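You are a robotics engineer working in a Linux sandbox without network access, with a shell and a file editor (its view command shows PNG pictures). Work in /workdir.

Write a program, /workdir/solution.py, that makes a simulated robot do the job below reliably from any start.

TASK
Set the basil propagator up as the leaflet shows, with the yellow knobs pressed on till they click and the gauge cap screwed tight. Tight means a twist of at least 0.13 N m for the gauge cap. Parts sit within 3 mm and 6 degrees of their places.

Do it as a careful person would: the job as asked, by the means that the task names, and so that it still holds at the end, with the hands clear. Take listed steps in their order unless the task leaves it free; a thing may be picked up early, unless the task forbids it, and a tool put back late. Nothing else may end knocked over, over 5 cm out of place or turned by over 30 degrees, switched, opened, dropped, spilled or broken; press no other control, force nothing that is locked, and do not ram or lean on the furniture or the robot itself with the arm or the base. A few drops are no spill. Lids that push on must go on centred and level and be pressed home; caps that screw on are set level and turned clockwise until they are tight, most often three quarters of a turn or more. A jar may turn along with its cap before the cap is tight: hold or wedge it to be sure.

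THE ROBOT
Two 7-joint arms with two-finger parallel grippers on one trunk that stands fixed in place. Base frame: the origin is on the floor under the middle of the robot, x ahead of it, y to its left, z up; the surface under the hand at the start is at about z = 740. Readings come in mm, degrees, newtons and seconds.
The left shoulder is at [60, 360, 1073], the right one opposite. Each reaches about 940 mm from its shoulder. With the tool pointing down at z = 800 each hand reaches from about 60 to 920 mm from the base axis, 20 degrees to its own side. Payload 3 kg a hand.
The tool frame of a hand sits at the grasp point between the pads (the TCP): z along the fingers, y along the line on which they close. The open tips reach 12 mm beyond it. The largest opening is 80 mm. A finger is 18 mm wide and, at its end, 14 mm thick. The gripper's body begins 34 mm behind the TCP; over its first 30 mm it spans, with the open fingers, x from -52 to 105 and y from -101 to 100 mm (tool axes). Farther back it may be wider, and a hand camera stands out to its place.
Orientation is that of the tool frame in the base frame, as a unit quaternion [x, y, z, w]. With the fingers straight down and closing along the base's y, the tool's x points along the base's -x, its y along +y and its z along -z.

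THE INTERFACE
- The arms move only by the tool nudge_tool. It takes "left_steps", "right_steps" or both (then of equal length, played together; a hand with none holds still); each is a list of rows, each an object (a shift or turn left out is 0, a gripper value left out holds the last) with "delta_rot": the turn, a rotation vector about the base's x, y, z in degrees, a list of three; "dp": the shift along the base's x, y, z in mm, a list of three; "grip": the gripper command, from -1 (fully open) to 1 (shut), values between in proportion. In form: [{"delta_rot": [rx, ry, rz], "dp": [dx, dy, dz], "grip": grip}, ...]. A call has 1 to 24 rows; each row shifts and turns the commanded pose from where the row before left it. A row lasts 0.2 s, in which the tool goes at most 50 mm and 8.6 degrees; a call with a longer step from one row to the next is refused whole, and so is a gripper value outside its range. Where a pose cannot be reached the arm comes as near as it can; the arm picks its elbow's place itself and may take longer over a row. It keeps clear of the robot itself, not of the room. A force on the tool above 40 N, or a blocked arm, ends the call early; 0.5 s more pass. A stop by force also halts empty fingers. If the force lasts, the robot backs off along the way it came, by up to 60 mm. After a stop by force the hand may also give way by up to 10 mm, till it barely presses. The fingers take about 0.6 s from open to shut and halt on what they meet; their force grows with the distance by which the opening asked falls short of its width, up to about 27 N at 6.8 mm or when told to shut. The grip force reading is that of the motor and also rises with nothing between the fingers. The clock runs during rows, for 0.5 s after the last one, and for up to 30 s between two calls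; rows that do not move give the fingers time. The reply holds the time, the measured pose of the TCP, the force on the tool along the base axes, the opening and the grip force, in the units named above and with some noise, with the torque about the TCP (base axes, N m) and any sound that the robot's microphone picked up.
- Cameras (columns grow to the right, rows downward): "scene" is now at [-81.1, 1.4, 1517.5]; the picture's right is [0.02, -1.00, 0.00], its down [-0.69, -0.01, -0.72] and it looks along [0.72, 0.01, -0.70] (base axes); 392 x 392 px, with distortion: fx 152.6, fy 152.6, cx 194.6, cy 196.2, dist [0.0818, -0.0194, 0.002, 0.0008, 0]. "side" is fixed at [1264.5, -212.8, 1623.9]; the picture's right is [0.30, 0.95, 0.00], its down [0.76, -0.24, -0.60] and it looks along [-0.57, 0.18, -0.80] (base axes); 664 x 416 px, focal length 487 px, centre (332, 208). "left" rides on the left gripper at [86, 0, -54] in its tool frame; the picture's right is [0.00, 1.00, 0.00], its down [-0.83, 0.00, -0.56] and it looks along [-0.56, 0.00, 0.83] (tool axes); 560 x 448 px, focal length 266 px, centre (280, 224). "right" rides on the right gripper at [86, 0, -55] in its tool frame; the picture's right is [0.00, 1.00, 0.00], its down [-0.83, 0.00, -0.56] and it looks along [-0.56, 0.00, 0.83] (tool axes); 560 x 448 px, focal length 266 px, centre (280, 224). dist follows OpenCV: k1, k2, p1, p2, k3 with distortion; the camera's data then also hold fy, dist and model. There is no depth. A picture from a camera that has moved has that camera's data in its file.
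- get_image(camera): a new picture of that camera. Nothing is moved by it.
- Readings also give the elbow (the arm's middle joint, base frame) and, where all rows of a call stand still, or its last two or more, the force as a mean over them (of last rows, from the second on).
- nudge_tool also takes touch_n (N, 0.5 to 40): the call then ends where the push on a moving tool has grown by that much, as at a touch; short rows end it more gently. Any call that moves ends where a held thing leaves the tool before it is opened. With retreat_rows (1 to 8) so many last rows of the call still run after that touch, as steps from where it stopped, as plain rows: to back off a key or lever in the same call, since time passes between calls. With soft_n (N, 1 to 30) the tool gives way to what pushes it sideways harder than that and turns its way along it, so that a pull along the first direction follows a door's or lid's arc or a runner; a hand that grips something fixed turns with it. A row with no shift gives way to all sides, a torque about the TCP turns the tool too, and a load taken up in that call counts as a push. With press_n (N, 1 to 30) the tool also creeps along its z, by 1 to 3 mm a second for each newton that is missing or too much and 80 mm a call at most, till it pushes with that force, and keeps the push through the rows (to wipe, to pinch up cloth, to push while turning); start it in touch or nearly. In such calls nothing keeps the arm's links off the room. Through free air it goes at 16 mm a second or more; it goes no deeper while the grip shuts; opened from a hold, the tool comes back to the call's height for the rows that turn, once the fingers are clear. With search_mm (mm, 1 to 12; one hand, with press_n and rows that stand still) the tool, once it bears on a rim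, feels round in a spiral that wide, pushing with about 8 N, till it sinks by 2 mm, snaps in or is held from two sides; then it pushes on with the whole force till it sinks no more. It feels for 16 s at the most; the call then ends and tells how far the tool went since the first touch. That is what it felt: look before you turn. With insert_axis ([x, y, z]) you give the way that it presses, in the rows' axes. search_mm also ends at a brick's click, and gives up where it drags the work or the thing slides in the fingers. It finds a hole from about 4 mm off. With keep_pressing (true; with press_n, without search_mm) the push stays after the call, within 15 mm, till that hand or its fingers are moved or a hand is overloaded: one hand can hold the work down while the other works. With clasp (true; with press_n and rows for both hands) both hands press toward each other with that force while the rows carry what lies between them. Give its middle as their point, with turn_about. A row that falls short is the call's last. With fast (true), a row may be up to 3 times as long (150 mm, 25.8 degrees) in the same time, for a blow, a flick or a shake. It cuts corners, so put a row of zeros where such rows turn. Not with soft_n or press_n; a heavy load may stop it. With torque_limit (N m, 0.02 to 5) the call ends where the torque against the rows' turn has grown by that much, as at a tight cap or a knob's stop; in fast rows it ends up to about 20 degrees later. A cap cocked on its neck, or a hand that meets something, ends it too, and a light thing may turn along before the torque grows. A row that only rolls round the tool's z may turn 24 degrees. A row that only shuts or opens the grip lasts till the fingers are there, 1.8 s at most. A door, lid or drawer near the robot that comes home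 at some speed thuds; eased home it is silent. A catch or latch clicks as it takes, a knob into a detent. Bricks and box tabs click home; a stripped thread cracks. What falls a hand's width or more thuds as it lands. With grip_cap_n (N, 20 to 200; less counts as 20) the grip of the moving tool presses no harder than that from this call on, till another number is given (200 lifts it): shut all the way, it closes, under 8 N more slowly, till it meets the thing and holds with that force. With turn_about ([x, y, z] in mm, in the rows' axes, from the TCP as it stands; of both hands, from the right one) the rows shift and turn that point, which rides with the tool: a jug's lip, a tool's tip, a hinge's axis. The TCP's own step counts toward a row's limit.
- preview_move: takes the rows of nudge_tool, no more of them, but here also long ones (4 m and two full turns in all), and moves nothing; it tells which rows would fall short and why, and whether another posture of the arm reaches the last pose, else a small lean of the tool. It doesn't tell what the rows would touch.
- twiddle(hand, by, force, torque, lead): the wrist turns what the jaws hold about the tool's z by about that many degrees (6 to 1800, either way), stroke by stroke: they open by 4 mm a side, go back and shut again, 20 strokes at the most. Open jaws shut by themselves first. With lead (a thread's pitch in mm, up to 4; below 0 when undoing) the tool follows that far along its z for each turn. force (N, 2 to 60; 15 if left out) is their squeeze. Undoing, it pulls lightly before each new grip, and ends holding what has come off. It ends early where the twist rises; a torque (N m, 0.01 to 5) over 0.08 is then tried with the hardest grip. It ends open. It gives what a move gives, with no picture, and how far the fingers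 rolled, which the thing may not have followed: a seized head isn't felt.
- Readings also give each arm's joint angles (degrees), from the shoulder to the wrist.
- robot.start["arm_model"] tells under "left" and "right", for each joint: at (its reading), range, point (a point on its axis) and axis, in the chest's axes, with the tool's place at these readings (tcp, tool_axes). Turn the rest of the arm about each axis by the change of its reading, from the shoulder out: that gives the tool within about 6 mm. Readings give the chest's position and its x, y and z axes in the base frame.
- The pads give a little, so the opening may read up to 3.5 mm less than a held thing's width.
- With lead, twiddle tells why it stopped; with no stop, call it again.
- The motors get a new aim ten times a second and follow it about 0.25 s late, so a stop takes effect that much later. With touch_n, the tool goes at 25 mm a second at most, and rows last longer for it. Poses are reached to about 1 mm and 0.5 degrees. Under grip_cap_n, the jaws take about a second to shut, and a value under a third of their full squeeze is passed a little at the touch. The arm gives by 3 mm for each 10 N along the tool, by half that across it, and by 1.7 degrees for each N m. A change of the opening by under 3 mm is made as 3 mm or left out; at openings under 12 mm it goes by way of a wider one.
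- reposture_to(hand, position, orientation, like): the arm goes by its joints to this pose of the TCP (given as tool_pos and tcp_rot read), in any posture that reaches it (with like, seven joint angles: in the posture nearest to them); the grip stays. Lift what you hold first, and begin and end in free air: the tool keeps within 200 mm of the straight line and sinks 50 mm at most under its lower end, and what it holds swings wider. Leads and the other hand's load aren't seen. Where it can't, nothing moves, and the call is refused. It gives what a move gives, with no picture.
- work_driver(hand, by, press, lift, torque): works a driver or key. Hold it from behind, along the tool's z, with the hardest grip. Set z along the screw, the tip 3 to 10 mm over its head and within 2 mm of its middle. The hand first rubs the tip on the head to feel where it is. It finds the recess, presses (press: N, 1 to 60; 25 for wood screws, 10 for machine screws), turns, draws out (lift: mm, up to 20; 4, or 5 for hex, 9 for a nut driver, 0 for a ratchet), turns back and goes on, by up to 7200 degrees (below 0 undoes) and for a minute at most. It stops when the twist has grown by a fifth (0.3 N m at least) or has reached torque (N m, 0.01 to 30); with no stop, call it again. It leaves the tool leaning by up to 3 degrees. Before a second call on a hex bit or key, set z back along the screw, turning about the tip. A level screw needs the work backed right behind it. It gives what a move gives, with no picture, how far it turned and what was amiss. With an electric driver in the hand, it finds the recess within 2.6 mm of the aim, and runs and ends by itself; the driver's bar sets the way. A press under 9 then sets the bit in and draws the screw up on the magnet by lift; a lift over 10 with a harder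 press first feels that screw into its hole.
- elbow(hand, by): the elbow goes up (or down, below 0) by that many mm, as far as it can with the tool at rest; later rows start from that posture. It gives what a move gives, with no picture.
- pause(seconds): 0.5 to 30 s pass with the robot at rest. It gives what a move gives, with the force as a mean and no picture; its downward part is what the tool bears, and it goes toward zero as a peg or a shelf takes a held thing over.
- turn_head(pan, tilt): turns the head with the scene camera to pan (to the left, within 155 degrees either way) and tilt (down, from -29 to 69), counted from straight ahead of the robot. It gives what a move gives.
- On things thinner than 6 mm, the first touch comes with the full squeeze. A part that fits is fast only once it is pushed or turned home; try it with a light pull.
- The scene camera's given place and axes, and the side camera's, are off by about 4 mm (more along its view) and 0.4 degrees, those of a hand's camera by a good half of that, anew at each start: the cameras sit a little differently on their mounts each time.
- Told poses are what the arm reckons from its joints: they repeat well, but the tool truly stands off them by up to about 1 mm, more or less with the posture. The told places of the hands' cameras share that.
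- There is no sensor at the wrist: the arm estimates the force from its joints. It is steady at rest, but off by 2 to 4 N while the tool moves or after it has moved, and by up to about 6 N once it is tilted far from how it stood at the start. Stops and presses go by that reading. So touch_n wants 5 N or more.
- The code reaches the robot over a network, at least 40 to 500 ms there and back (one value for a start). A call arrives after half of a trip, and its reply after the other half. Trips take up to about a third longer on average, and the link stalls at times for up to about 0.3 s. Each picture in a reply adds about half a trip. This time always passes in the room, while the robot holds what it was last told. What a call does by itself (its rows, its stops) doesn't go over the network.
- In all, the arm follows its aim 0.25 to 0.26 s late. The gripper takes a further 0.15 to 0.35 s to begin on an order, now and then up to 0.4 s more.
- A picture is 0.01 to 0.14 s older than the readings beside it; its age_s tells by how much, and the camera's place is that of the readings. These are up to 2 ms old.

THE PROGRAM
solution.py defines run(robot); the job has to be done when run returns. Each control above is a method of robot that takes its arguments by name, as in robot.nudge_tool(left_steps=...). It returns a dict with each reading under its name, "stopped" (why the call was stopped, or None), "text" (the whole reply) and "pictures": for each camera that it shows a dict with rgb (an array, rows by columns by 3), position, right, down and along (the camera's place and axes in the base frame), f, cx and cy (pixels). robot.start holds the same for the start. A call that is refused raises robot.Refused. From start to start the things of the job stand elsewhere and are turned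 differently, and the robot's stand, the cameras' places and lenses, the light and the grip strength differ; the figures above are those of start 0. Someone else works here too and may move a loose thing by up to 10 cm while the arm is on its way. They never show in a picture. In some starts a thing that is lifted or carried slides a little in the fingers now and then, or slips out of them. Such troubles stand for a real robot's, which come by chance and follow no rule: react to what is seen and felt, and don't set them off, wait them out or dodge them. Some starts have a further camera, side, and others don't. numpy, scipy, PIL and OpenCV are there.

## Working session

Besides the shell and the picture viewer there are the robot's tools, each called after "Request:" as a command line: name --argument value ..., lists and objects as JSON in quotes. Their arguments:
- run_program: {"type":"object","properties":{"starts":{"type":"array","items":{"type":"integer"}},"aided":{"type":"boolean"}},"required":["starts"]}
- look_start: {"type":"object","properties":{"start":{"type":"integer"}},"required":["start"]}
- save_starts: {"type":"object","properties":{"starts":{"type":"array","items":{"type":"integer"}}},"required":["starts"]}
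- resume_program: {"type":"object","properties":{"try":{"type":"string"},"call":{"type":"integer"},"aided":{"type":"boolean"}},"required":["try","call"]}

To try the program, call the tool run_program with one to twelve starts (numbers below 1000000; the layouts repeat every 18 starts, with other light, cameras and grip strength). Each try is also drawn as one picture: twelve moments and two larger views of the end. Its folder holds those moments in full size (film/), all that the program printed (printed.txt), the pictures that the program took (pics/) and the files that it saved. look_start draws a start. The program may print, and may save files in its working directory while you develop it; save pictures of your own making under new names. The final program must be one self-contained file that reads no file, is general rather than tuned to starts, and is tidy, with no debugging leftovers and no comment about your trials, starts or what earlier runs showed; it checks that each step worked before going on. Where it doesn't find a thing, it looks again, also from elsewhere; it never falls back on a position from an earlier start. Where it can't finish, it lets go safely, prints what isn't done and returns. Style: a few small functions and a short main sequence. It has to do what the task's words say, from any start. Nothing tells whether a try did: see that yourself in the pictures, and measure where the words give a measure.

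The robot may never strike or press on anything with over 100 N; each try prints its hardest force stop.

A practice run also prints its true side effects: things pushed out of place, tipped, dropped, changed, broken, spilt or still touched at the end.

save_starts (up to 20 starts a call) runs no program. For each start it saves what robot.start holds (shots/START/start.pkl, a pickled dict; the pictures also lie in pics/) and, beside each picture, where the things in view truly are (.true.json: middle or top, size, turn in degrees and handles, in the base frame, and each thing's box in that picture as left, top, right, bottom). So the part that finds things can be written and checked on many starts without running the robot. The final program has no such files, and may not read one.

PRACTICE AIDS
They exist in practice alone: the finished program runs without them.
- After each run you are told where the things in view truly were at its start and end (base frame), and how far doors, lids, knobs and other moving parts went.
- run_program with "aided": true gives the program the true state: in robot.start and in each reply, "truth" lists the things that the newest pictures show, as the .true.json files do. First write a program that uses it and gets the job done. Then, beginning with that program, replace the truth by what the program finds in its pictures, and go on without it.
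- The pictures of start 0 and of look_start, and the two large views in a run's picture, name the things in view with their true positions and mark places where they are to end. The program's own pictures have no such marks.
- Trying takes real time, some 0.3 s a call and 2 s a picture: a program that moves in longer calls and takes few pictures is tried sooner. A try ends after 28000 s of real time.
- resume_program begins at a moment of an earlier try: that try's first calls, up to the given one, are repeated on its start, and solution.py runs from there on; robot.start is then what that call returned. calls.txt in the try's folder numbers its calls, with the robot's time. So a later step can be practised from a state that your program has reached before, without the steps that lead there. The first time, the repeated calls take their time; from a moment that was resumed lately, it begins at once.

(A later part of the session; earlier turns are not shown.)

```bash
cd /workdir; cat src/a_head.py src/b_parts.py src/c_see.py
```

```text
"""Assemble the basil propagator in the order of its leaflet.

The right hand slides the tank to where both arms reach it. The left hand fits the deck, the
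four knobs, the float and the gauge cap; the right hand fits the pots, seedlings and domes.
Parts are found by fitting their outlines to the pictures of the hand cameras.
Units are mm, degrees and newtons. A pose is (x, y, z, yaw, tip about x, tip about y).
"""
from contextlib import suppress
from copy import copy
from dataclasses import dataclass, replace
from functools import cache
from itertools import product

import cv2
import numpy as np
from scipy.ndimage import gaussian_filter1d, map_coordinates
from scipy.spatial.transform import Rotation

TABLE, TRAY, RIM, DECK_TOP = 740.0, 744.0, 800.0, 805.0
UP = np.array([0.0, 0.0, 1.0])


class Trouble(Exception):
    """A step that could not be done."""


def require(condition, trouble):
    if not condition:
        raise Trouble(trouble)


def turn(x=0.0, y=0.0, z=0.0):
    return Rotation.from_rotvec([x, y, z], degrees=True).as_matrix()


def pose_at(x, y, z, yaw=0.0):
    return np.array([x, y, z, yaw, 0.0, 0.0])


def axes_of(pose):
    return turn(pose[4], pose[5]) @ turn(z=pose[3])


def direction(vector):
    return float(np.degrees(np.arctan2(vector[1], vector[0])))


def tipped(tilt, heading):
    """The tips about x and y that tilt the top of a part toward a heading."""
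    return tilt * turn(z=heading)[:2, 1]


def pose_of(position, axes):
    top = axes[:, 2]
    tips = tipped(direction((top[2], np.hypot(top[0], top[1]))), direction(top))
    return np.r_[position, direction(turn(*tips).T @ axes[:, 0]), tips]


def tilt_of(pose):
    return abs(wrap(np.hypot(pose[4], pose[5])))


def upright(pose):
    return tilt_of(pose) < 8


def placed(points, pose):
    """Points of a part, given from the middle of its foot, in the base frame."""
    return np.asarray(points) @ axes_of(pose).T + pose[:3]


def apart(a, b):
    return float(np.hypot(a[0] - b[0], a[1] - b[1]))


def wrap(angle, period=360.0):
    return (angle + period / 2) % period - period / 2


# ---------------------------------------------------------------- the parts

COLOURS = {'light': (0.33, 0.33, 0.33), 'dim': (-0.33, -0.33, -0.33), 'black': (0.5, -0.2, -1.0),
           'yellow': (0.5, 0.3, -0.8), 'red': (1.0, -0.6, -0.4), 'green': (-1.0, 2.0, -1.0),
           'blue': (-1.0, 0.0, 1.0), 'brown': (1.0, -0.3, -1.2)}


def ring(radius, z, x=0.0, y=0.0):
    a = np.linspace(0, 2 * np.pi, 32, endpoint=False)
    return np.c_[x + radius * np.cos(a), y + radius * np.sin(a), np.full(32, z)]


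def corners(x, y):
    return [(x, y), (x, -y), (-x, -y), (-x, y)]


def oblong(length, width, radius, z):
    return np.vstack([ring(radius, z, x, y) for x, y in corners(length / 2 - radius, width / 2 - radius)])


@dataclass
class Piece:
    """A convex piece of a part, spanned by level loops, or a hole that is seen through all its loops."""
    colour: str
    loops: list
    hole: bool = False


@dataclass(eq=False)
class Part:
    name: str
    pieces: list
    columns: list       # (x, y, radius, height) of upright cylinders that enclose it
    grasp: float        # height of the fingertips over its foot when it is held
    width: float        # its width there
    rests: tuple = (0,)     # tilts at which it can rest on a flat floor
    upturned: tuple = None  # grasp and width when it stands on its head, if they differ
    round: bool = True


@dataclass(eq=False)
class Thing:
    part: Part
    pose: np.ndarray


STUDS, POT_HOLES = corners(103, 68), corners(53, 41)
TANK = Part('tank', [Piece('green', [oblong(228, 158, 14, 60), oblong(227, 157, 14, 4)])]
            + [Piece('green', [ring(3.2, 60, *s), ring(3.2, 73, *s), ring(2, 76, *s)]) for s in STUDS],
            [(x, y, 16, 65) for x in range(-100, 101, 25) for y in range(-66, 67, 22) if abs(x) > 90 or abs(y) > 60],
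            0, 0, round=False)
TANK_WALL = (77.5, 0, 36)      # where the TCP holds the tank, from its middle
DECK = Part('deck', [Piece('light', [oblong(230, 160, 0.1, 5), oblong(230, 160, 0.1, 0)])]
            + [Piece('dim', [ring(22.5, 5, *h), ring(22.5, -0.7, *h)], True) for h in POT_HOLES]
            + [Piece('dim', [ring(4.2, 5, *s)], True) for s in STUDS],
            [(0, 0, 14.5, 28)], 8, 30, round=False)
STUD = Part('stud', [Piece('green', [ring(3.2, 0), ring(3.2, 8), ring(2, 11)])], [(0, 0, 3.2, 11)], 0, 0)
KNOB = Part('knob', [Piece('yellow', [ring(9, 0), ring(9, 13.7), ring(8, 14.7)]), Piece('dim', [ring(3.4, 0)], True)],
            [(0, 0, 9, 15)], 3.5, 18, (0, 90, 180))
FLOAT = Part('float', [Piece('red', [ring(6, 82.5), ring(6, 96), ring(5, 97.5)]), Piece('red', [ring(3, 30), ring(3, 82.5)]),
                       Piece('light', [ring(10, 0), ring(10, 25.5), ring(3, 30)])], [(0, 0, 10, 30), (0, 0, 6, 98)], 86.5, 12, (0, 93))
FLOAT_HEAD = Part('float', FLOAT.pieces[:1], FLOAT.columns, 0, 0)
TRAY_RIM = Part('tray', [Piece('dim', [oblong(320, 274, 14, 6), oblong(320, 274, 14, -2)])],
                [(x, y, 2, 8) for x in range(-162, 163, 6) for y in range(-138, 139, 6) if abs(x) > 160 or abs(y) > 136],
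                0, 0, round=False)
HOLDER = Part('holder', [], [(0, 0, 20, 18)], 0, 0)
CAP = Part('gauge cap', [Piece('blue', [ring(19, 0), ring(19, 15)]), Piece('blue', [ring(12.9, 54.6), ring(12.9, 57)])],
           [(0, 0, 19, 15), (0, 0, 13, 58)], 35, 28, (0, 98, 180), (2, 38))
POT = Part('pot', [Piece('black', [ring(25.1, 33.7), ring(25.1, 44), ring(24, 45)]), Piece('dim', [ring(19.7, 45)], True),
                   Piece('black', [ring(18.8, 0), ring(20, 33.7)])], [(0, 0, 25.5, 45)], 34.5, 51, (0, 79, 180), (8, 40))
POT_RIM = Part('pot', POT.pieces[:2], POT.columns, 0, 0)
SEEDLING = Part('seedling', [Piece('brown', [ring(14.7, 0.5), ring(16.9, 50)])], [(0, 0, 17, 73)], 41, 34.2, (0, 88))
DOME = Part('dome', [Piece('dim', [ring(7, 50), ring(7, 61), ring(6, 62)]),
                     Piece('light', [ring(29.5, 0), ring(29.5, 45), ring(27, 49)])], [(0, 0, 30, 52), (0, 0, 7, 64)], 53, 14, (0, 90, 149), (2, 59))


def points_of(part):
    return np.vstack([loop for piece in part.pieces for loop in piece.loops])


def lowest(part, pose):
    return placed(points_of(part), pose)[:, 2].min()


def middle(part, pose):
    return placed((0, 0, points_of(part)[:, 2].max() / 2), pose)


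def hold_on(part, pose):
    """The height over its foot to which the pads reach along a part, and its width there."""
    if part.upturned and tilt_of(pose) > 120:
        return part.upturned
    return part.grasp - 8 * (part is SEEDLING and not upright(pose)), part.width


def tipping_angle(part):
    points = points_of(part)
    return direction((points[:, 2].max() / 2, points[points[:, 2] < 1, 0].max()))


def resting(part, axes, spot):
    """The pose of a part that is turned as `axes` tells and touches the floor with its middle over a spot."""
    pose = pose_of((0, 0, 0), axes)
    return pose_of(spot[:3] - np.r_[middle(part, pose)[:2], lowest(part, pose)], axes)


def squashed(part, width):
    """The part as it looks when the fingers press it to a width along its y."""
    scale = [1, min(1.0, (width + 0.5) / part.width) if part is POT else 1, 1]
    return replace(part, pieces=[replace(piece, loops=[loop * scale for loop in piece.loops]) for piece in part.pieces])


# ---------------------------------------------------------------- seeing

# By how much a fit may change each value of a pose.
SHIFT, FLAT, FREE = [3, 3, 0, 0, 0, 0], [3, 3, 0, 1.5, 0, 0], [3, 3, 3, 1.5, 1.5, 1.5]


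def finger_points(opening):
    """Convex pieces of the two fingers, in the tool frame."""
    levels = [(11, 10, -1.5, 15.5), (-10.5, 11, -1.5, 18), (-25, 12.5, 9, 27), (-40, 12.5, 9, 27)]
    return [np.array([(sx * x, side * (opening / 2 + y), z) for z, x, *ys in pair for y in ys for sx in (-1, 1)])
            for side in (-1, 1) for pair in zip(levels, levels[1:])]


class View:
    """A picture of a hand camera. `mount` is the camera's offset from its told place."""

    def __init__(self, picture, tcp, axes, opening, mount):
        self.picture, self.mount = picture, mount
        rgb = picture['rgb'].astype(np.float32) + 8
        tint = rgb[::4, ::4].reshape(-1, 3) / rgb[::4, ::4].reshape(-1, 3).mean(1, keepdims=True)
        self.rgb = rgb / np.median(tint[np.ptp(tint, axis=1) <= np.quantile(np.ptp(tint, axis=1), 0.4)], axis=0)
        self.level = cv2.GaussianBlur(self.rgb.max(2), (0, 0), 3)
        u, _, vt = np.linalg.svd(np.array([picture[k] for k in ('right', 'down', 'along')]).T)
        self.axes = u @ vt
        self.clear = np.pad(np.ones(np.subtract(self.level.shape, 6), np.uint8), 3)
        self.cover([piece @ axes.T + tcp for piece in finger_points(opening)])

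    def cover(self, bodies):
        hidden = np.zeros_like(self.clear)
        for body in bodies:
            cv2.fillConvexPoly(hidden, cv2.convexHull(self.project(body).round().astype(np.int32)), 1)
        self.clear = self.clear * (1 - cv2.dilate(hidden, np.ones((5, 5), np.uint8)))

    def without(self, things):
        """The same view, blind where these things stand."""
        view = copy(self)
        view.cover([placed(np.vstack([ring(radius + 1, z, x, y) for x, y, radius, top in thing.part.columns for z in (0, top)]), thing.pose)
                    for thing in things])
        return view

    def project(self, points, mount=None):
        mount = self.mount if mount is None else mount
        p = self.picture
        q = ((points - p['position']) @ self.axes - mount[:3]) @ turn(*mount[3:])
        q = q[..., :2] / np.maximum(q[..., 2:], 5.0)
        return q * p['f'] + [p['cx'] - 0.5, p['cy'] - 0.5]

    def shade(self, colour):
        return self.rgb @ np.array(COLOURS[colour], np.float32)


def sample(image, pixels, order=1):
    return map_coordinates(image, [pixels[..., 1], pixels[..., 0]], order=order)


def contour(body, flat):
    """Evenly spaced points round the picture `flat` of a convex body, with their outward normals."""
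    hull = cv2.convexHull(flat, returnPoints=False).ravel()
    sides = flat[np.roll(hull, -1)] - flat[hull]
    length = np.linalg.norm(sides, axis=1)
    along = np.linspace(0, length.sum(), int(np.clip(length.sum() / 2.5, 12, 240)), endpoint=False)
    k = np.minimum(np.searchsorted(np.cumsum(length), along, side='right'), len(hull) - 1)
    share = (along - np.cumsum(length)[k] + length[k]) / length[k]
    return (body[hull[k]] + share[:, None] * (body[np.roll(hull, -1)[k]] - body[hull[k]]),
            np.c_[sides[k, 1], -sides[k, 0]] / length[k, None])


def outline(view, part, pose):
    """Yield each piece with the visible points of its contour and the normals that lead off its colour."""
    eye = (view.picture['position'] - pose[:3]) @ axes_of(pose)[:, 2]
    pieces = [p for p in part.pieces if not p.hole or (eye > p.loops[0][0, 2]) == (p.loops[0][0, 2] > 0)]
    bodies = [(piece, body) for piece in pieces for body in (piece.loops if piece.hole else [np.vstack(piece.loops)])]
    flats = [view.project(placed(body, pose)).astype(np.float32) for _, body in bodies]
    for (piece, body), flat in zip(bodies, flats):
        points, normals = contour(body, flat)
        pixels = view.project(placed(points, pose))
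        keep = sample(view.clear, pixels, 0) > 0
        for (other, _), cover in zip(bodies, flats):
            if cover is not flat and (other is piece and body is not piece.loops[0] or other.colour == piece.colour and not (other.hole or piece.hole)):
                cover = cv2.convexHull(cover)
                depth = np.array([cv2.pointPolygonTest(cover, tuple(map(float, p)), True) for p in pixels])
                keep &= depth > 0 if piece.hole else depth < -1
        yield piece, points[keep], normals[keep]


def find_edges(view, part, pose, reach):
    """Contour points, their normals, the nearby edges in the picture and how strong those are."""
    steps = np.arange(-reach - 2, reach + 2.1, 0.5)
    found = []
    for piece, points, normals in outline(view, part, pose):
        pixels = view.project(placed(points, pose))
        profile = sample(view.shade(piece.colour), pixels[:, None] + steps[:, None] * normals[:, None])
        slope = -gaussian_filter1d(profile, 1.6, axis=1, order=1, mode='nearest')
        best = (slope * (1 - 0.3 * (steps / reach) ** 2))[:, 4:-4].argmax(1) + 4
        a, b, c = (slope[np.arange(len(best)), best + i] for i in (-1, 0, 1))
        offset = steps[best] + np.clip(0.25 * (a - c) / np.minimum(a - 2 * b + c, -1e-6), -0.5, 0.5)
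        strength = 7 * b / sample(view.level, pixels)
        found.append((points, normals, pixels + offset[:, None] * normals, np.clip(strength / 0.15 - 0.3, 0, 1)))
    return [np.concatenate(column) for column in zip(*found)]


def fit(views, part, pose, slack, reach=6, mount_slack=np.zeros(6)):
    """Fit a pose, and the camera's mount if it has slack, to the edges in the pictures.

    `slack` is the expected error of each value; zero holds it fixed. A last value takes up the
    bleeding of edges. Returns the pose and the share of the outline that lies on an edge."""
    start = np.r_[pose, views[0].mount, 0.0]
    slack = np.r_[slack, mount_slack, 0.3]
    free, values = np.flatnonzero(slack), start.copy()
    for span in (reach, reach, (reach + 2) / 2, 2, 2):
        edges = [find_edges(view, part, values[:6], span) for view in views]
        weight = np.concatenate([e[3] for e in edges])
        if len(weight) < 12:
            return pose, 0.0

        def misses(v):
            mount = v[6:12] if mount_slack.any() else None
            return np.concatenate([((view.project(placed(points, v[:6]), mount) - seen) * normals).sum(1)
                                   for view, (points, normals, seen, _) in zip(views, edges)]) + v[12]

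        for _ in range(3):
            miss = misses(values)
            slopes = np.array([(misses(values + 0.01 * np.eye(13)[i]) - miss) / 0.01 for i in free]).T
            w = weight / (1 + (miss / (0.35 * span)) ** 2)
            prior = 1 / slack[free] ** 2
            values[free] -= np.linalg.solve((slopes.T * w) @ slopes + np.diag(prior),
                                            (slopes.T * w) @ miss + prior * (values - start)[free])
        if mount_slack.any():
            views[0].mount[:] = values[6:12]
    return values[:6], float(np.mean(weight * (np.abs(misses(values)) < 1.0)))


def shows(view, part, pose):
    """Whether a picture shows the part at this very pose."""
    return fit([view], part, pose, [0.3, 0.3, 0, 0, 0, 0], 3)[1] > 0.35


def candidates(views, part, z, area, count):
    """The likeliest poses of an upright part in an area, by a filter matched to its loops."""
    cell = 2.0 if part.round else 3.0
    size = int(max(np.abs(np.vstack(part.pieces[0].loops)[:, :2]).max() * 1.3 + 8, 40) / cell)
    xs, ys = (np.arange(low - size * cell, high + size * cell, cell) for low, high in (area[:2], area[2:]))
    grid = np.stack(np.meshgrid(xs, ys, [0.0]), -1)[:, :, 0]
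    yaws = [0] if part.round else range(0, 180, 5)
    score = np.zeros((len(yaws), len(ys), len(xs)), np.float32)
    for piece in part.pieces if part.round else part.pieces[:1]:
        for loop in piece.loops[:2]:
            plan = 0
            for view in views:
                pixels = view.project(grid + (z + loop[0, 2]) * UP).astype(np.float32)
                tone = view.shade(piece.colour) / cv2.blur(view.level, (41, 41))
                plan = plan + cv2.remap(tone, pixels, None, cv2.INTER_LINEAR, borderMode=cv2.BORDER_REPLICATE)
            for i, yaw in enumerate(yaws):
                disc = np.zeros((2 * size + 1,) * 2, np.float32)
                shape = cv2.convexHull(np.int32(((loop @ turn(z=yaw).T)[:, :2] / cell + size) * 16))
                cv2.fillConvexPoly(disc, shape, 1.0, shift=4)
                kernel = cv2.GaussianBlur(disc, (0, 0), 0.7) - cv2.GaussianBlur(disc, (0, 0), 2.5)
                score[i] += cv2.filter2D(plan, -1, kernel / np.abs(kernel).sum())
    best = score.max(0)
    peaks = best >= cv2.dilate(best, np.ones((7, 7), np.uint8))
    peaks &= sum(sample(view.clear, view.project(grid + z * UP), 0) for view in views) > 0
    peaks[:size] = peaks[-size:] = peaks[:, :size] = peaks[:, -size:] = False
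    spots = sorted(zip(*np.nonzero(peaks)), key=lambda spot: -best[spot])[:count]
    return [pose_at(xs[c], ys[r], z, yaws[score[:, r, c].argmax()]) for r, c in spots]


def detect(views, part, z, area, count=1):
    """Up to `count` upright parts in an area (x from, x to, y from, y to), best match first."""
    slack = [5, 5, 0, 0 if part.round else 3, 0, 0]
    fits = [fit(views, part, pose, slack, 4 if part.round else 8) for pose in candidates(views, part, z, area, count + 4)]
    found = []
    for pose, match in sorted(fits, key=lambda f: -f[1]):
        if all(apart(pose, other[0]) > 15 for other in found):
            found.append((pose, match))
    return found


def guesses(view, part, tilt, area, floor):
    """The poses in which a part may rest at a tilt with a piece of it at a blot of that piece's colour."""
    eye = np.asarray(view.picture['position'])
    poses = [resting(part, turn(*tipped(tilt, heading)), floor * UP) for heading in range(0, 360 if tilt % 180 else 1, 20)]
    for piece in (piece for piece in part.pieces if not piece.hole):
        body = np.vstack(piece.loops)
        blot = replace(part, pieces=[Piece(piece.colour, [ring(body[:, 0].max(), 0)])])
        for spot, pose in product(candidates([view], blot, floor + part.width / 2, area, 4), poses):
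            centre, ray = placed(body.mean(0), pose), spot[:3] - eye
            yield pose + pose_at(*(eye + ray * (centre[2] - eye[2]) / ray[2] - centre))


def locate(views, part, area, floor):
    """The best match (pose, share) for a part that stands or lies in an area, whichever way up."""
    def evidence(pose, share=None):
        weight = np.concatenate([find_edges(view, part, pose, 4)[3] for view in views] + [[0]])
        return (weight.mean() if share is None else share) * np.sqrt(len(weight))

    fits, slack = [(pose_at(*area[::2], floor), 0.0)], [6, 6, 2, 0, 3, 3]
    for tilt in part.rests:
        starts = sorted((pose for view in views[:2] for pose in guesses(view, part, tilt, area, floor)), key=evidence)
        fits += [fit(views, part, pose, slack, 8) for pose in starts[-30 if tilt % 180 else -4:]]
    pose, _ = max(fits, key=lambda f: evidence(*f))
    foot, top = pose[:3], placed((0, 0, points_of(part)[:, 2].max()), pose)
    ends = [pose, pose_of(top, axes_of(pose) @ turn(180))] if 45 < tilt_of(pose) < 135 else []
    fits += [fit(views, part, end + pose_at(*shift * (top - foot)), slack, 6) for end in ends for shift in (-0.3, -0.15, 0, 0.15, 0.3)]
    return max(fits, key=lambda f: evidence(*f))
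```

```bash
cd /workdir; cat src/d_hand.py
```

```text
# ---------------------------------------------------------------- the hands

FINGERS_DOWN = np.diag([-1.0, 1.0, -1.0])
CAMERA = np.array([86.0, 0.0, -54.0])
TRAVEL = 910.0      # height of the TCP at which the empty hand clears everything
SLIP = 'left the tool'
TABLE_AREA = (520, 950, -560, 500)
LEAFLET = 925.0     # from here on the table is left to the leaflet, which leans back


def tool_axes(yaw, lean):
    """The fingers point down, leant by `lean` toward the heading `yaw`; the camera trails."""
    return turn(z=yaw) @ turn(y=-lean) @ FINGERS_DOWN


def short_rows(row):
    """A row cut into as many as the robot's limits ask for."""
    count = int(max(np.linalg.norm(row.get('dp', 0)) / 49, np.linalg.norm(row.get('delta_rot', 0)) / 8.5)) + 1
    return [{key: value if key == 'grip' else np.divide(value, count).tolist() for key, value in row.items()}] * count


class Hand:
    """One arm with its gripper and camera."""

    def __init__(self, robot, side):
        self.robot, self.side, self.reading = robot, side, robot.start
        self.sign = 1 if side == 'left' else -1
        self.shoulder = np.add(robot.start['chest position'], robot.start['arm_model'][side]['point'][0])
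        self.mount, self.load, self.sounds = np.zeros(6), None, ''
        self.yaw, self.lean = self.bearing()

    def read(self, name):
        return self.reading[f'{self.side}_{name}']

    @property
    def tcp(self):
        return np.array(self.read('tool_pos'))

    @property
    def axes(self):
        return Rotation.from_quat(self.read('tcp_rot')).as_matrix()

    @property
    def opening(self):
        return self.read('gripper_width')

    def heading(self, point):
        return direction(point[:2] - self.shoulder[:2])

    def bearing(self, axes=None):
        """The heading of the tool, counted within the wrist's range, and its lean."""
        axes = self.axes if axes is None else axes
        return self.unwound(direction(axes[:, 1]) - 90, self.tcp), np.degrees(np.arcsin(-axes[2, 0]))

    def unwound(self, yaw, point):
        centre = self.heading(point) - 50 * self.sign
        return centre + wrap(yaw - centre)

    def spare_reach(self, point, axes):
        """By how much the arm could stretch further at this pose of the tool."""
        arm = point - 207 * axes[:, 2] - self.shoulder
        along = arm @ axes[:, 2]
        return 712 - np.hypot(along, np.sqrt(arm @ arm - along ** 2) - 88)

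    def within_reach(self, point, axes, margin=-4):
        return point + turn(z=self.heading(point))[:, 0] * min(0.0, self.spare_reach(point, axes) - margin)

    def yaws(self, point, step=10):
        """Headings of the tool that the wrist allows at a point."""
        return self.heading(point) + self.sign * np.arange(-190, 91, step)

    def note(self, reading):
        """Keep a reading and its sounds; returns why the arm stopped, if it did."""
        self.reading = reading
        self.sounds += ' '.join(line for line in reading['text'].splitlines() if 'heard' in line)
        if self.load and (self.opening < 2 or SLIP in (reading['stopped'] or '')):
            self.check_load()
        return reading['stopped']

    def run(self, rows, **options):
        rows = [short for row in rows for short in short_rows(row)]
        for first in range(0, len(rows), 24):
            stopped = self.note(self.robot.nudge_tool(**{f'{self.side}_steps': rows[first:first + 24]}, **options))
            if stopped:
                return stopped
        return None

    def rows(self, path):
        """The rows that lead through a list of (TCP, axes)."""
        path = [(self.tcp, self.axes)] + path
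        return [{'dp': (b - a).tolist(), 'delta_rot': Rotation.from_matrix(s @ r.T).as_rotvec(degrees=True).tolist()}
                for (a, r), (b, s) in zip(path, path[1:])]

    def path(self, start, end, shares):
        """Poses between two (x, y, z, yaw, lean); the way bends inward where the arm is too short."""
        ways = [start + share * (end - start) for share in shares]
        return [(self.within_reach(way[:3], tool_axes(*way[3:])), tool_axes(*way[3:])) for way in ways]

    def stages(self, end):
        """The way to (x, y, z, yaw, lean). A tool that leans far turns only while upright, or the wrist winds up."""
        if max(abs(self.lean), abs(end[4])) < 29:
            return [end]
        return [np.r_[self.tcp[:2], end[2], self.yaw, 0], np.r_[end[:4], 0], end]

    def reaches(self, point, yaw, lean):
        """Whether the joints allow a pose, coming from above."""
        ways = [np.r_[self.tcp[:2], TRAVEL, self.bearing()]] + self.stages(np.r_[point[:2], TRAVEL, yaw, lean])
        path = [pose for way in zip(ways, ways[1:]) for pose in self.path(*way, np.linspace(0, 1, 7))]
        rows = self.rows(path + [(point, tool_axes(yaw, lean))])
        text = self.robot.preview_move(**{f'{self.side}_steps': rows})['text']
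        log('preview', point, yaw, lean, text[:200])
        return 'every row is in reach' in text

    def move(self, goal, yaw=None, lean=None, step=40.0, **options):
        """Go straight to a pose, easing in and out."""
        start = np.r_[self.tcp, self.bearing()]
        end = np.r_[goal, self.yaw if yaw is None else yaw, self.lean if lean is None else lean]
        count = int(1.6 * max(np.linalg.norm((end - start)[:3]) / step, np.linalg.norm((end - start)[3:]) / 7.5)) + 1
        self.yaw, self.lean = end[3:]
        path = self.path(start, end, (1 - np.cos(np.pi * np.arange(1, count + 1) / count)) / 2)
        stopped = self.run(self.rows(path), **options)
        return self.move(goal, step=step, **options) if stopped and SLIP in stopped else stopped

    def go(self, goal, yaw=None, lean=None, step=40.0):
        """Move through free air."""
        stopped = self.move(goal, yaw, lean, step)
        if not stopped and np.linalg.norm(self.tcp - goal) > 3:
            stopped = self.move(goal, step=step)
        require(not stopped, f'the {self.side} hand was stopped: {stopped}')

    def travel(self, goal, yaw, lean, height=TRAVEL):
        """Go up to a height, across and down."""
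        if self.tcp[2] < height - 5:
            self.go(np.r_[self.tcp[:2], height])
        for way in self.stages(np.r_[goal[:2], max(height, goal[2]), yaw, lean]):
            self.go(way[:3], *way[3:])
        if goal[2] < height - 1:
            self.go(goal)

    def settle(self, goal, within=0.55):
        """Correct the play of the joints."""
        self.go(goal, step=10)
        for _ in range(4):
            if apart(self.tcp, goal) > within:
                self.run([{'dp': (0.7 * (goal - self.tcp)).tolist()}])
        require(apart(self.tcp, goal) < 4, f'the {self.side} arm falls short')

    def lower(self, goal, step=4.0):
        """Go down to a point or a touch; returns the height left. A leaning tool feels less finely."""
        self.move(goal, step=step, touch_n=max(6, 3 + abs(self.lean) / 8))
        return self.tcp[2] - goal[2]

    def press(self, force, rows, **options):
        """Push straight down while the rows are played."""
        return self.run(rows, press_n=force, insert_axis=[0, 0, -1], **options)

    def heard(self, *sounds):
        return any(sound in self.sounds for sound in sounds)

    def open_to(self, width):
        self.run([{'grip': float(np.clip(1 - width / 40, -1, 1))}])

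    def hold(self, part, pose):
        """Note how a part lies in the fingers."""
        self.load = part, (pose[:3] - self.tcp) @ self.axes, self.axes.T @ axes_of(pose)

    @property
    def held(self):
        part, offset, axes = self.load
        return Thing(part, pose_of(self.tcp + self.axes @ offset, self.axes @ axes))

    def tool_for(self, pose):
        """The TCP, heading and lean that bring the held part to a pose."""
        yaw, lean = self.bearing(axes_of(pose) @ self.load[2].T)
        return pose[:3] - tool_axes(yaw, lean) @ self.load[1], yaw, lean

    def check_load(self):
        """Look whether the part is still in the fingers and how far it has slid; returns the view."""
        thing, self.load = self.held, None
        require(self.opening > 2, f'the {thing.part.name} is not in the fingers')
        view, shape = self.look(), squashed(thing.part, self.opening)
        slack = [0.5, 0.5, 2, 0, 2, 2] if shape.round else FREE
        fits = [fit([view], shape, thing.pose - pose_at(0, 0, slide), slack) for slide in (-5, 0, 4, 8, 12)]
        pose, match = max(fits, key=lambda f: f[1] - 0.015 * abs(f[0][2] - thing.pose[2]))
        log('in hand', (pose[:3] - thing.pose[:3]) @ self.axes, (pose - thing.pose)[4:], round(match, 2))
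        slid = match > 0.35 and (np.linalg.norm(pose[:3] - thing.pose[:3]) > 2.5 or not shape.round)
        self.hold(thing.part, pose if slid else thing.pose)
        require(match > 0.35, f'the {thing.part.name} is not seen in the fingers')
        return view

    def look(self):
        self.note(self.robot.pause(seconds=0.6))
        picture = self.robot.get_image(camera=self.side)['pictures'][self.side]
        return View(picture, self.tcp, self.axes, self.opening, self.mount)

    def look_from(self, camera, yaw=0.0, lean=0.0):
        self.travel(np.asarray(camera) - tool_axes(yaw, lean) @ CAMERA, yaw, lean)
        return self.look()

    def retire(self):
        self.travel(np.array([470.0, 420.0 * self.sign, 980.0]), 0.0, 0.0)


# ---------------------------------------------------------------- room for the hand

def hand_boxes(opening):
    """Boxes (lower and upper corner) that enclose the hand, in the tool frame."""
    half = opening / 2
    return np.array([
        [(-9.5, -half - 15, -10), (9.5, half + 15, 12)], [(-11, -half - 21, -18), (11, half + 21, -10)],
        [(-11, -half - 26, -35), (11, half + 26, -18)], [(-22, -103, -60), (22, 103, -34)],
        [(-28, -103, -120), (28, 103, -60)], [(-45, -45, -150), (45, 45, -95)],
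        [(-60, -60, -270), (60, 60, -150)], [(-53, -18, -90), (-20, 18, -46)], [(72, -15, -88), (107, 15, -51)], [(20, -9, -102), (90, 9, -70)]])


@cache
def hull_points(part):
    """Points on the columns that enclose a part."""
    return np.vstack([ring(r, z, x, y)[::2 if r > 2 else 8] for x, y, radius, top in part.columns
                      for r, z in [(radius / 3, top)] + [(radius, z) for z in np.linspace(0, top, int(top / 6) + 2)]])


def obstacle_points(things, near, within=170):
    points = np.vstack([np.zeros((0, 3))] + [placed(hull_points(thing.part), thing.pose) for thing in things])
    return points[np.linalg.norm(points[:, :2] - near[:2], axis=1) < within]


def clearance(tcp, axes, opening, points, floor):
    """The least gap between the hand and the points, the leaflet or, for all but the fingers, the floor."""
    boxes = hand_boxes(opening)
    local = ((points - tcp) @ axes)[:, None]
    gaps = np.linalg.norm(np.maximum(np.maximum(boxes[:, 0] - local, local - boxes[:, 1]), 0), axis=2)
    walls = [(UP, floor), (np.array([-0.96, 0, 0.28]), 0.28 * TABLE - 0.96 * LEAFLET)]
    return min(gaps.min(initial=50.0), *(tcp @ normal + (boxes[3:] * (normal @ axes)).min(1).sum(1).min() - level
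                                         for normal, level in walls))


def wrist_fits(hand, tcp, axes, points):
    """Whether the wrist of a leaning hand stays bent, and clear of the points and the floor."""
    outward = turn(z=hand.heading(tcp))[:, 0]
    hinge = np.cross(axes[:, 2], UP - outward)
    hinge /= np.linalg.norm(hinge)
    centre = tcp - 207 * axes[:, 2] + 88 * np.cross(hinge, axes[:, 2])
    nearest = centre + np.clip((points - centre) @ hinge, -95, 95)[:, None] * hinge
    gap = np.linalg.norm(points - nearest, axis=1).min(initial=centre[2] - 95 * abs(hinge[2]) - TRAY)
    return gap > 65 and np.degrees(np.arcsin(axes[:, 2] @ outward)) < (apart(tcp, hand.shoulder) - 260) / 13


def grasp_point(part, pose, axes):
    """Where the TCP goes, so that the pads reach along the part to its grasp height and stay off the floor."""
    top, across = axes_of(pose)[:, 2], axes[:, 1]
    depth = 5 * np.hypot(top[0], top[1]) * axes[:, 2]
    pads = np.array([(x, 0, z) for x in (-9, 9) for z in (-10, 12)]) @ axes.T
    point = pose[:3] + (hold_on(part, pose)[0] - ((pads - depth) @ top).min()) * top - depth
    point += across * ((middle(part, pose) - point) @ across)
    return point + max(0, lowest(part, pose) + 2.5 - point[2] - pads[:, 2].min()) * UP


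def grasps(hand, part, pose, lean, things):
    """The headings with which the leaning hand reaches a part at `pose`, as (merit, gap, yaw).

    The tray's rim only makes a grip shallow, which will do unless a thin part lies on its side. A knob that
    does so can also be taken by its ends."""
    things = [t for t in things if not (t.part is POT and apart(t.pose, pose) < 5 or t.part is TANK and pose[2] > RIM - 40 and upright(pose))]
    hard, soft = (obstacle_points([t for t in things if (t.part is TRAY_RIM) == rim], pose, 130 + 4 * abs(lean)) for rim in (False, True))
    floor = DECK_TOP if lowest(part, pose) > TRAY + 16 else TRAY + 8
    opening, yaws = hold_on(part, pose)[1] + 9, hand.yaws(pose)
    ways = [(yaw, 4) for yaw in yaws]
    if not upright(pose) and tilt_of(pose) < 170:
        turns = [(0, 4 * (opening > 30)), (180, 4 * (opening > 30))] + [(90, 4), (-90, 4)] * (part is KNOB)
        ways = [(hand.unwound(direction(axes_of(pose)[:, 2]) + by, pose), allowance) for by, allowance in turns]
    options = [(-99.0, -99.0, 0.0)]
    for yaw, allowance in ways:
        axes = tool_axes(yaw, lean)
        tcp = grasp_point(part, pose, axes)
        if hand.spare_reach(tcp, axes) > 0 and yaws.min() <= yaw <= yaws.max():
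            gap = clearance(tcp, axes, opening, hard, floor)
            room = min(gap, allowance + clearance(tcp, axes, opening, soft, floor))
            options.append((min(room, 7) + 0.15 * min(room, 14) - abs(yaw - hand.heading(pose)) / 60, gap, yaw))
    return options


@dataclass(order=True)
class Plan:
    merit: float
    gap: float
    lean: float
    pick_yaw: float
    place_yaw: float = 0.0


def plan_transfer(hand, part, source, target, things):
    """The most upright way to take a standing part from `source` to `target` with room for the hand."""
    plans = []
    for lean in (0, 6, -6, 12, -12, 18, -18, 23, 28):
        pick, place = (max(grasps(hand, part, pose, lean, things)) for pose in (source, target))
        merit = min(pick[0], place[0]) + 0.3 * (pick[0] + place[0]) - abs(lean) / 6
        plans.append(Plan(merit, min(pick[1], place[1]), lean, pick[2], place[2]))
    return max(plans)


def rescues(hand, part, pose, things):
    """The ways to take a fallen part, the better the farther the hand can then turn it toward upright."""
    points = obstacle_points(things, pose, 400)
    for lean in range(-50, 31, 5):
        for merit, gap, yaw in grasps(hand, part, pose, lean, things):
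            axes = tool_axes(yaw, lean)
            top = axes_of(pose)[:, 2] @ axes
            righted = direction((-top[2], -top[0]))     # the lean at which the part would be upright
            penalty = 3 + abs(lean) / 10 if abs(top[1]) > 0.7 else max(-60 - righted, righted - 30, 0) / 10
            over_it = top[2] > 0.05 and tilt_of(pose) < 120
            if gap > 1 and not over_it and wrist_fits(hand, grasp_point(part, pose, axes), axes, points):
                yield Plan(merit - penalty, gap, lean, yaw)


def plan_rescue(hand, part, pose, things):
    plans = sorted(rescues(hand, part, pose, things), reverse=True)[:12]
    return next((p for p in plans if hand.reaches(grasp_point(part, pose, tool_axes(p.pick_yaw, p.lean)), p.pick_yaw, p.lean)),
                Plan(-99, -99, 0, 0))


def shoves(hand, thing, way, things):
    """The strokes with which the shut fingers push a part along a way, as (merit, start, shift, yaw, lean)."""
    centre, across = middle(thing.part, thing.pose), np.cross(UP, way)
    body, points = placed(hull_points(thing.part), thing.pose), obstacle_points(things, centre, 400)
    ahead = (points - centre)[np.abs((points - centre) @ across) < 0.6 * ((body - centre) @ across).max()] @ way
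    shift = way * min(100, ahead[ahead > 0].min(initial=200) - ((body - centre) @ way).max() - 15)
    if shift @ way < 30 or centre[0] + shift[0] < TABLE_AREA[0] + 50:
        return
    after = max(rescues(hand, thing.part, thing.pose + pose_at(*shift), things), default=Plan(-9, 0, 0, 0))
    for yaw, lean in product(hand.unwound(direction(way) + np.arange(0, 360, 30), centre), (-20, 0, 15, 30)):
        axes = tool_axes(yaw, lean)
        tips = centre + way * (((body - centre) @ way).min() - 17)
        start = np.r_[tips[:2], max(TRAY + 10.5, centre[2] - 8) + 9 * abs(axes[2, 0])] - 12 * axes[:, 2]
        stops = [start + share * (shift + 7 * way) for share in (0, 0.5, 1)]
        if all(hand.spare_reach(tcp, axes) > 0 and wrist_fits(hand, tcp, axes, points) for tcp in stops):
            gap = min(clearance(tcp, axes, 0, points[points[:, 2] > TRAY + 9], TRAY + 8) for tcp in stops)
            if gap > 2 and clearance(start, axes, 0, body, 0) > 1:
                yield after.merit + min(gap, 8) / 2 - 3 * abs(way @ axes[:, 1]) - abs(lean) / 30, start, shift + 7 * way, yaw, lean


def puttings(hand, spot, things):
    """The ways to set the held part down at a spot, as (merit, TCP, yaw, lean).

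    It is stood up if the hand can turn it far enough, else laid so that it can be stood up next time."""
    part, offset, turned = hand.load
    points, steady = obstacle_points(things, spot, 400), tipping_angle(part) / 2
    for lean in (lean for lean in hand.lean + np.arange(-120, 121, 4) if -66 < lean < 35):
        tilt = tilt_of(pose_of(spot[:3], tool_axes(0, lean) @ turned))
        if tilt > steady and abs(tilt - part.rests[1]) > 20:
            continue
        for yaw in hand.yaws(spot, 20):
            axes = tool_axes(yaw, lean)
            pose = resting(part, axes @ turned, spot)
            tcp = pose[:3] - axes @ offset
            if hand.spare_reach(tcp, axes) < 10 or not wrist_fits(hand, tcp, axes, points):
                continue
            gap = clearance(tcp, axes, hand.opening + 11, points, TRAY + 8)
            if gap > 1.5:
                merit = 30 - 10 * tilt / steady - abs(yaw - hand.yaw) / 100
                if tilt > steady:
                    foot = hand.unwound(direction(-axes_of(pose)[:, 2]), spot)
                    again = tool_axes(foot, 25)
                    gap = min(gap, clearance(grasp_point(part, pose, again), again, part.width + 9, points, TRAY + 8))
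                    merit = -abs(tilt - part.rests[1]) / 5 - abs(abs(foot - hand.heading(spot)) - 60) / 30 - abs(lean) / 50
                yield merit + min(gap, 7) + 0.15 * min(gap, 20), tcp, yaw, lean
```

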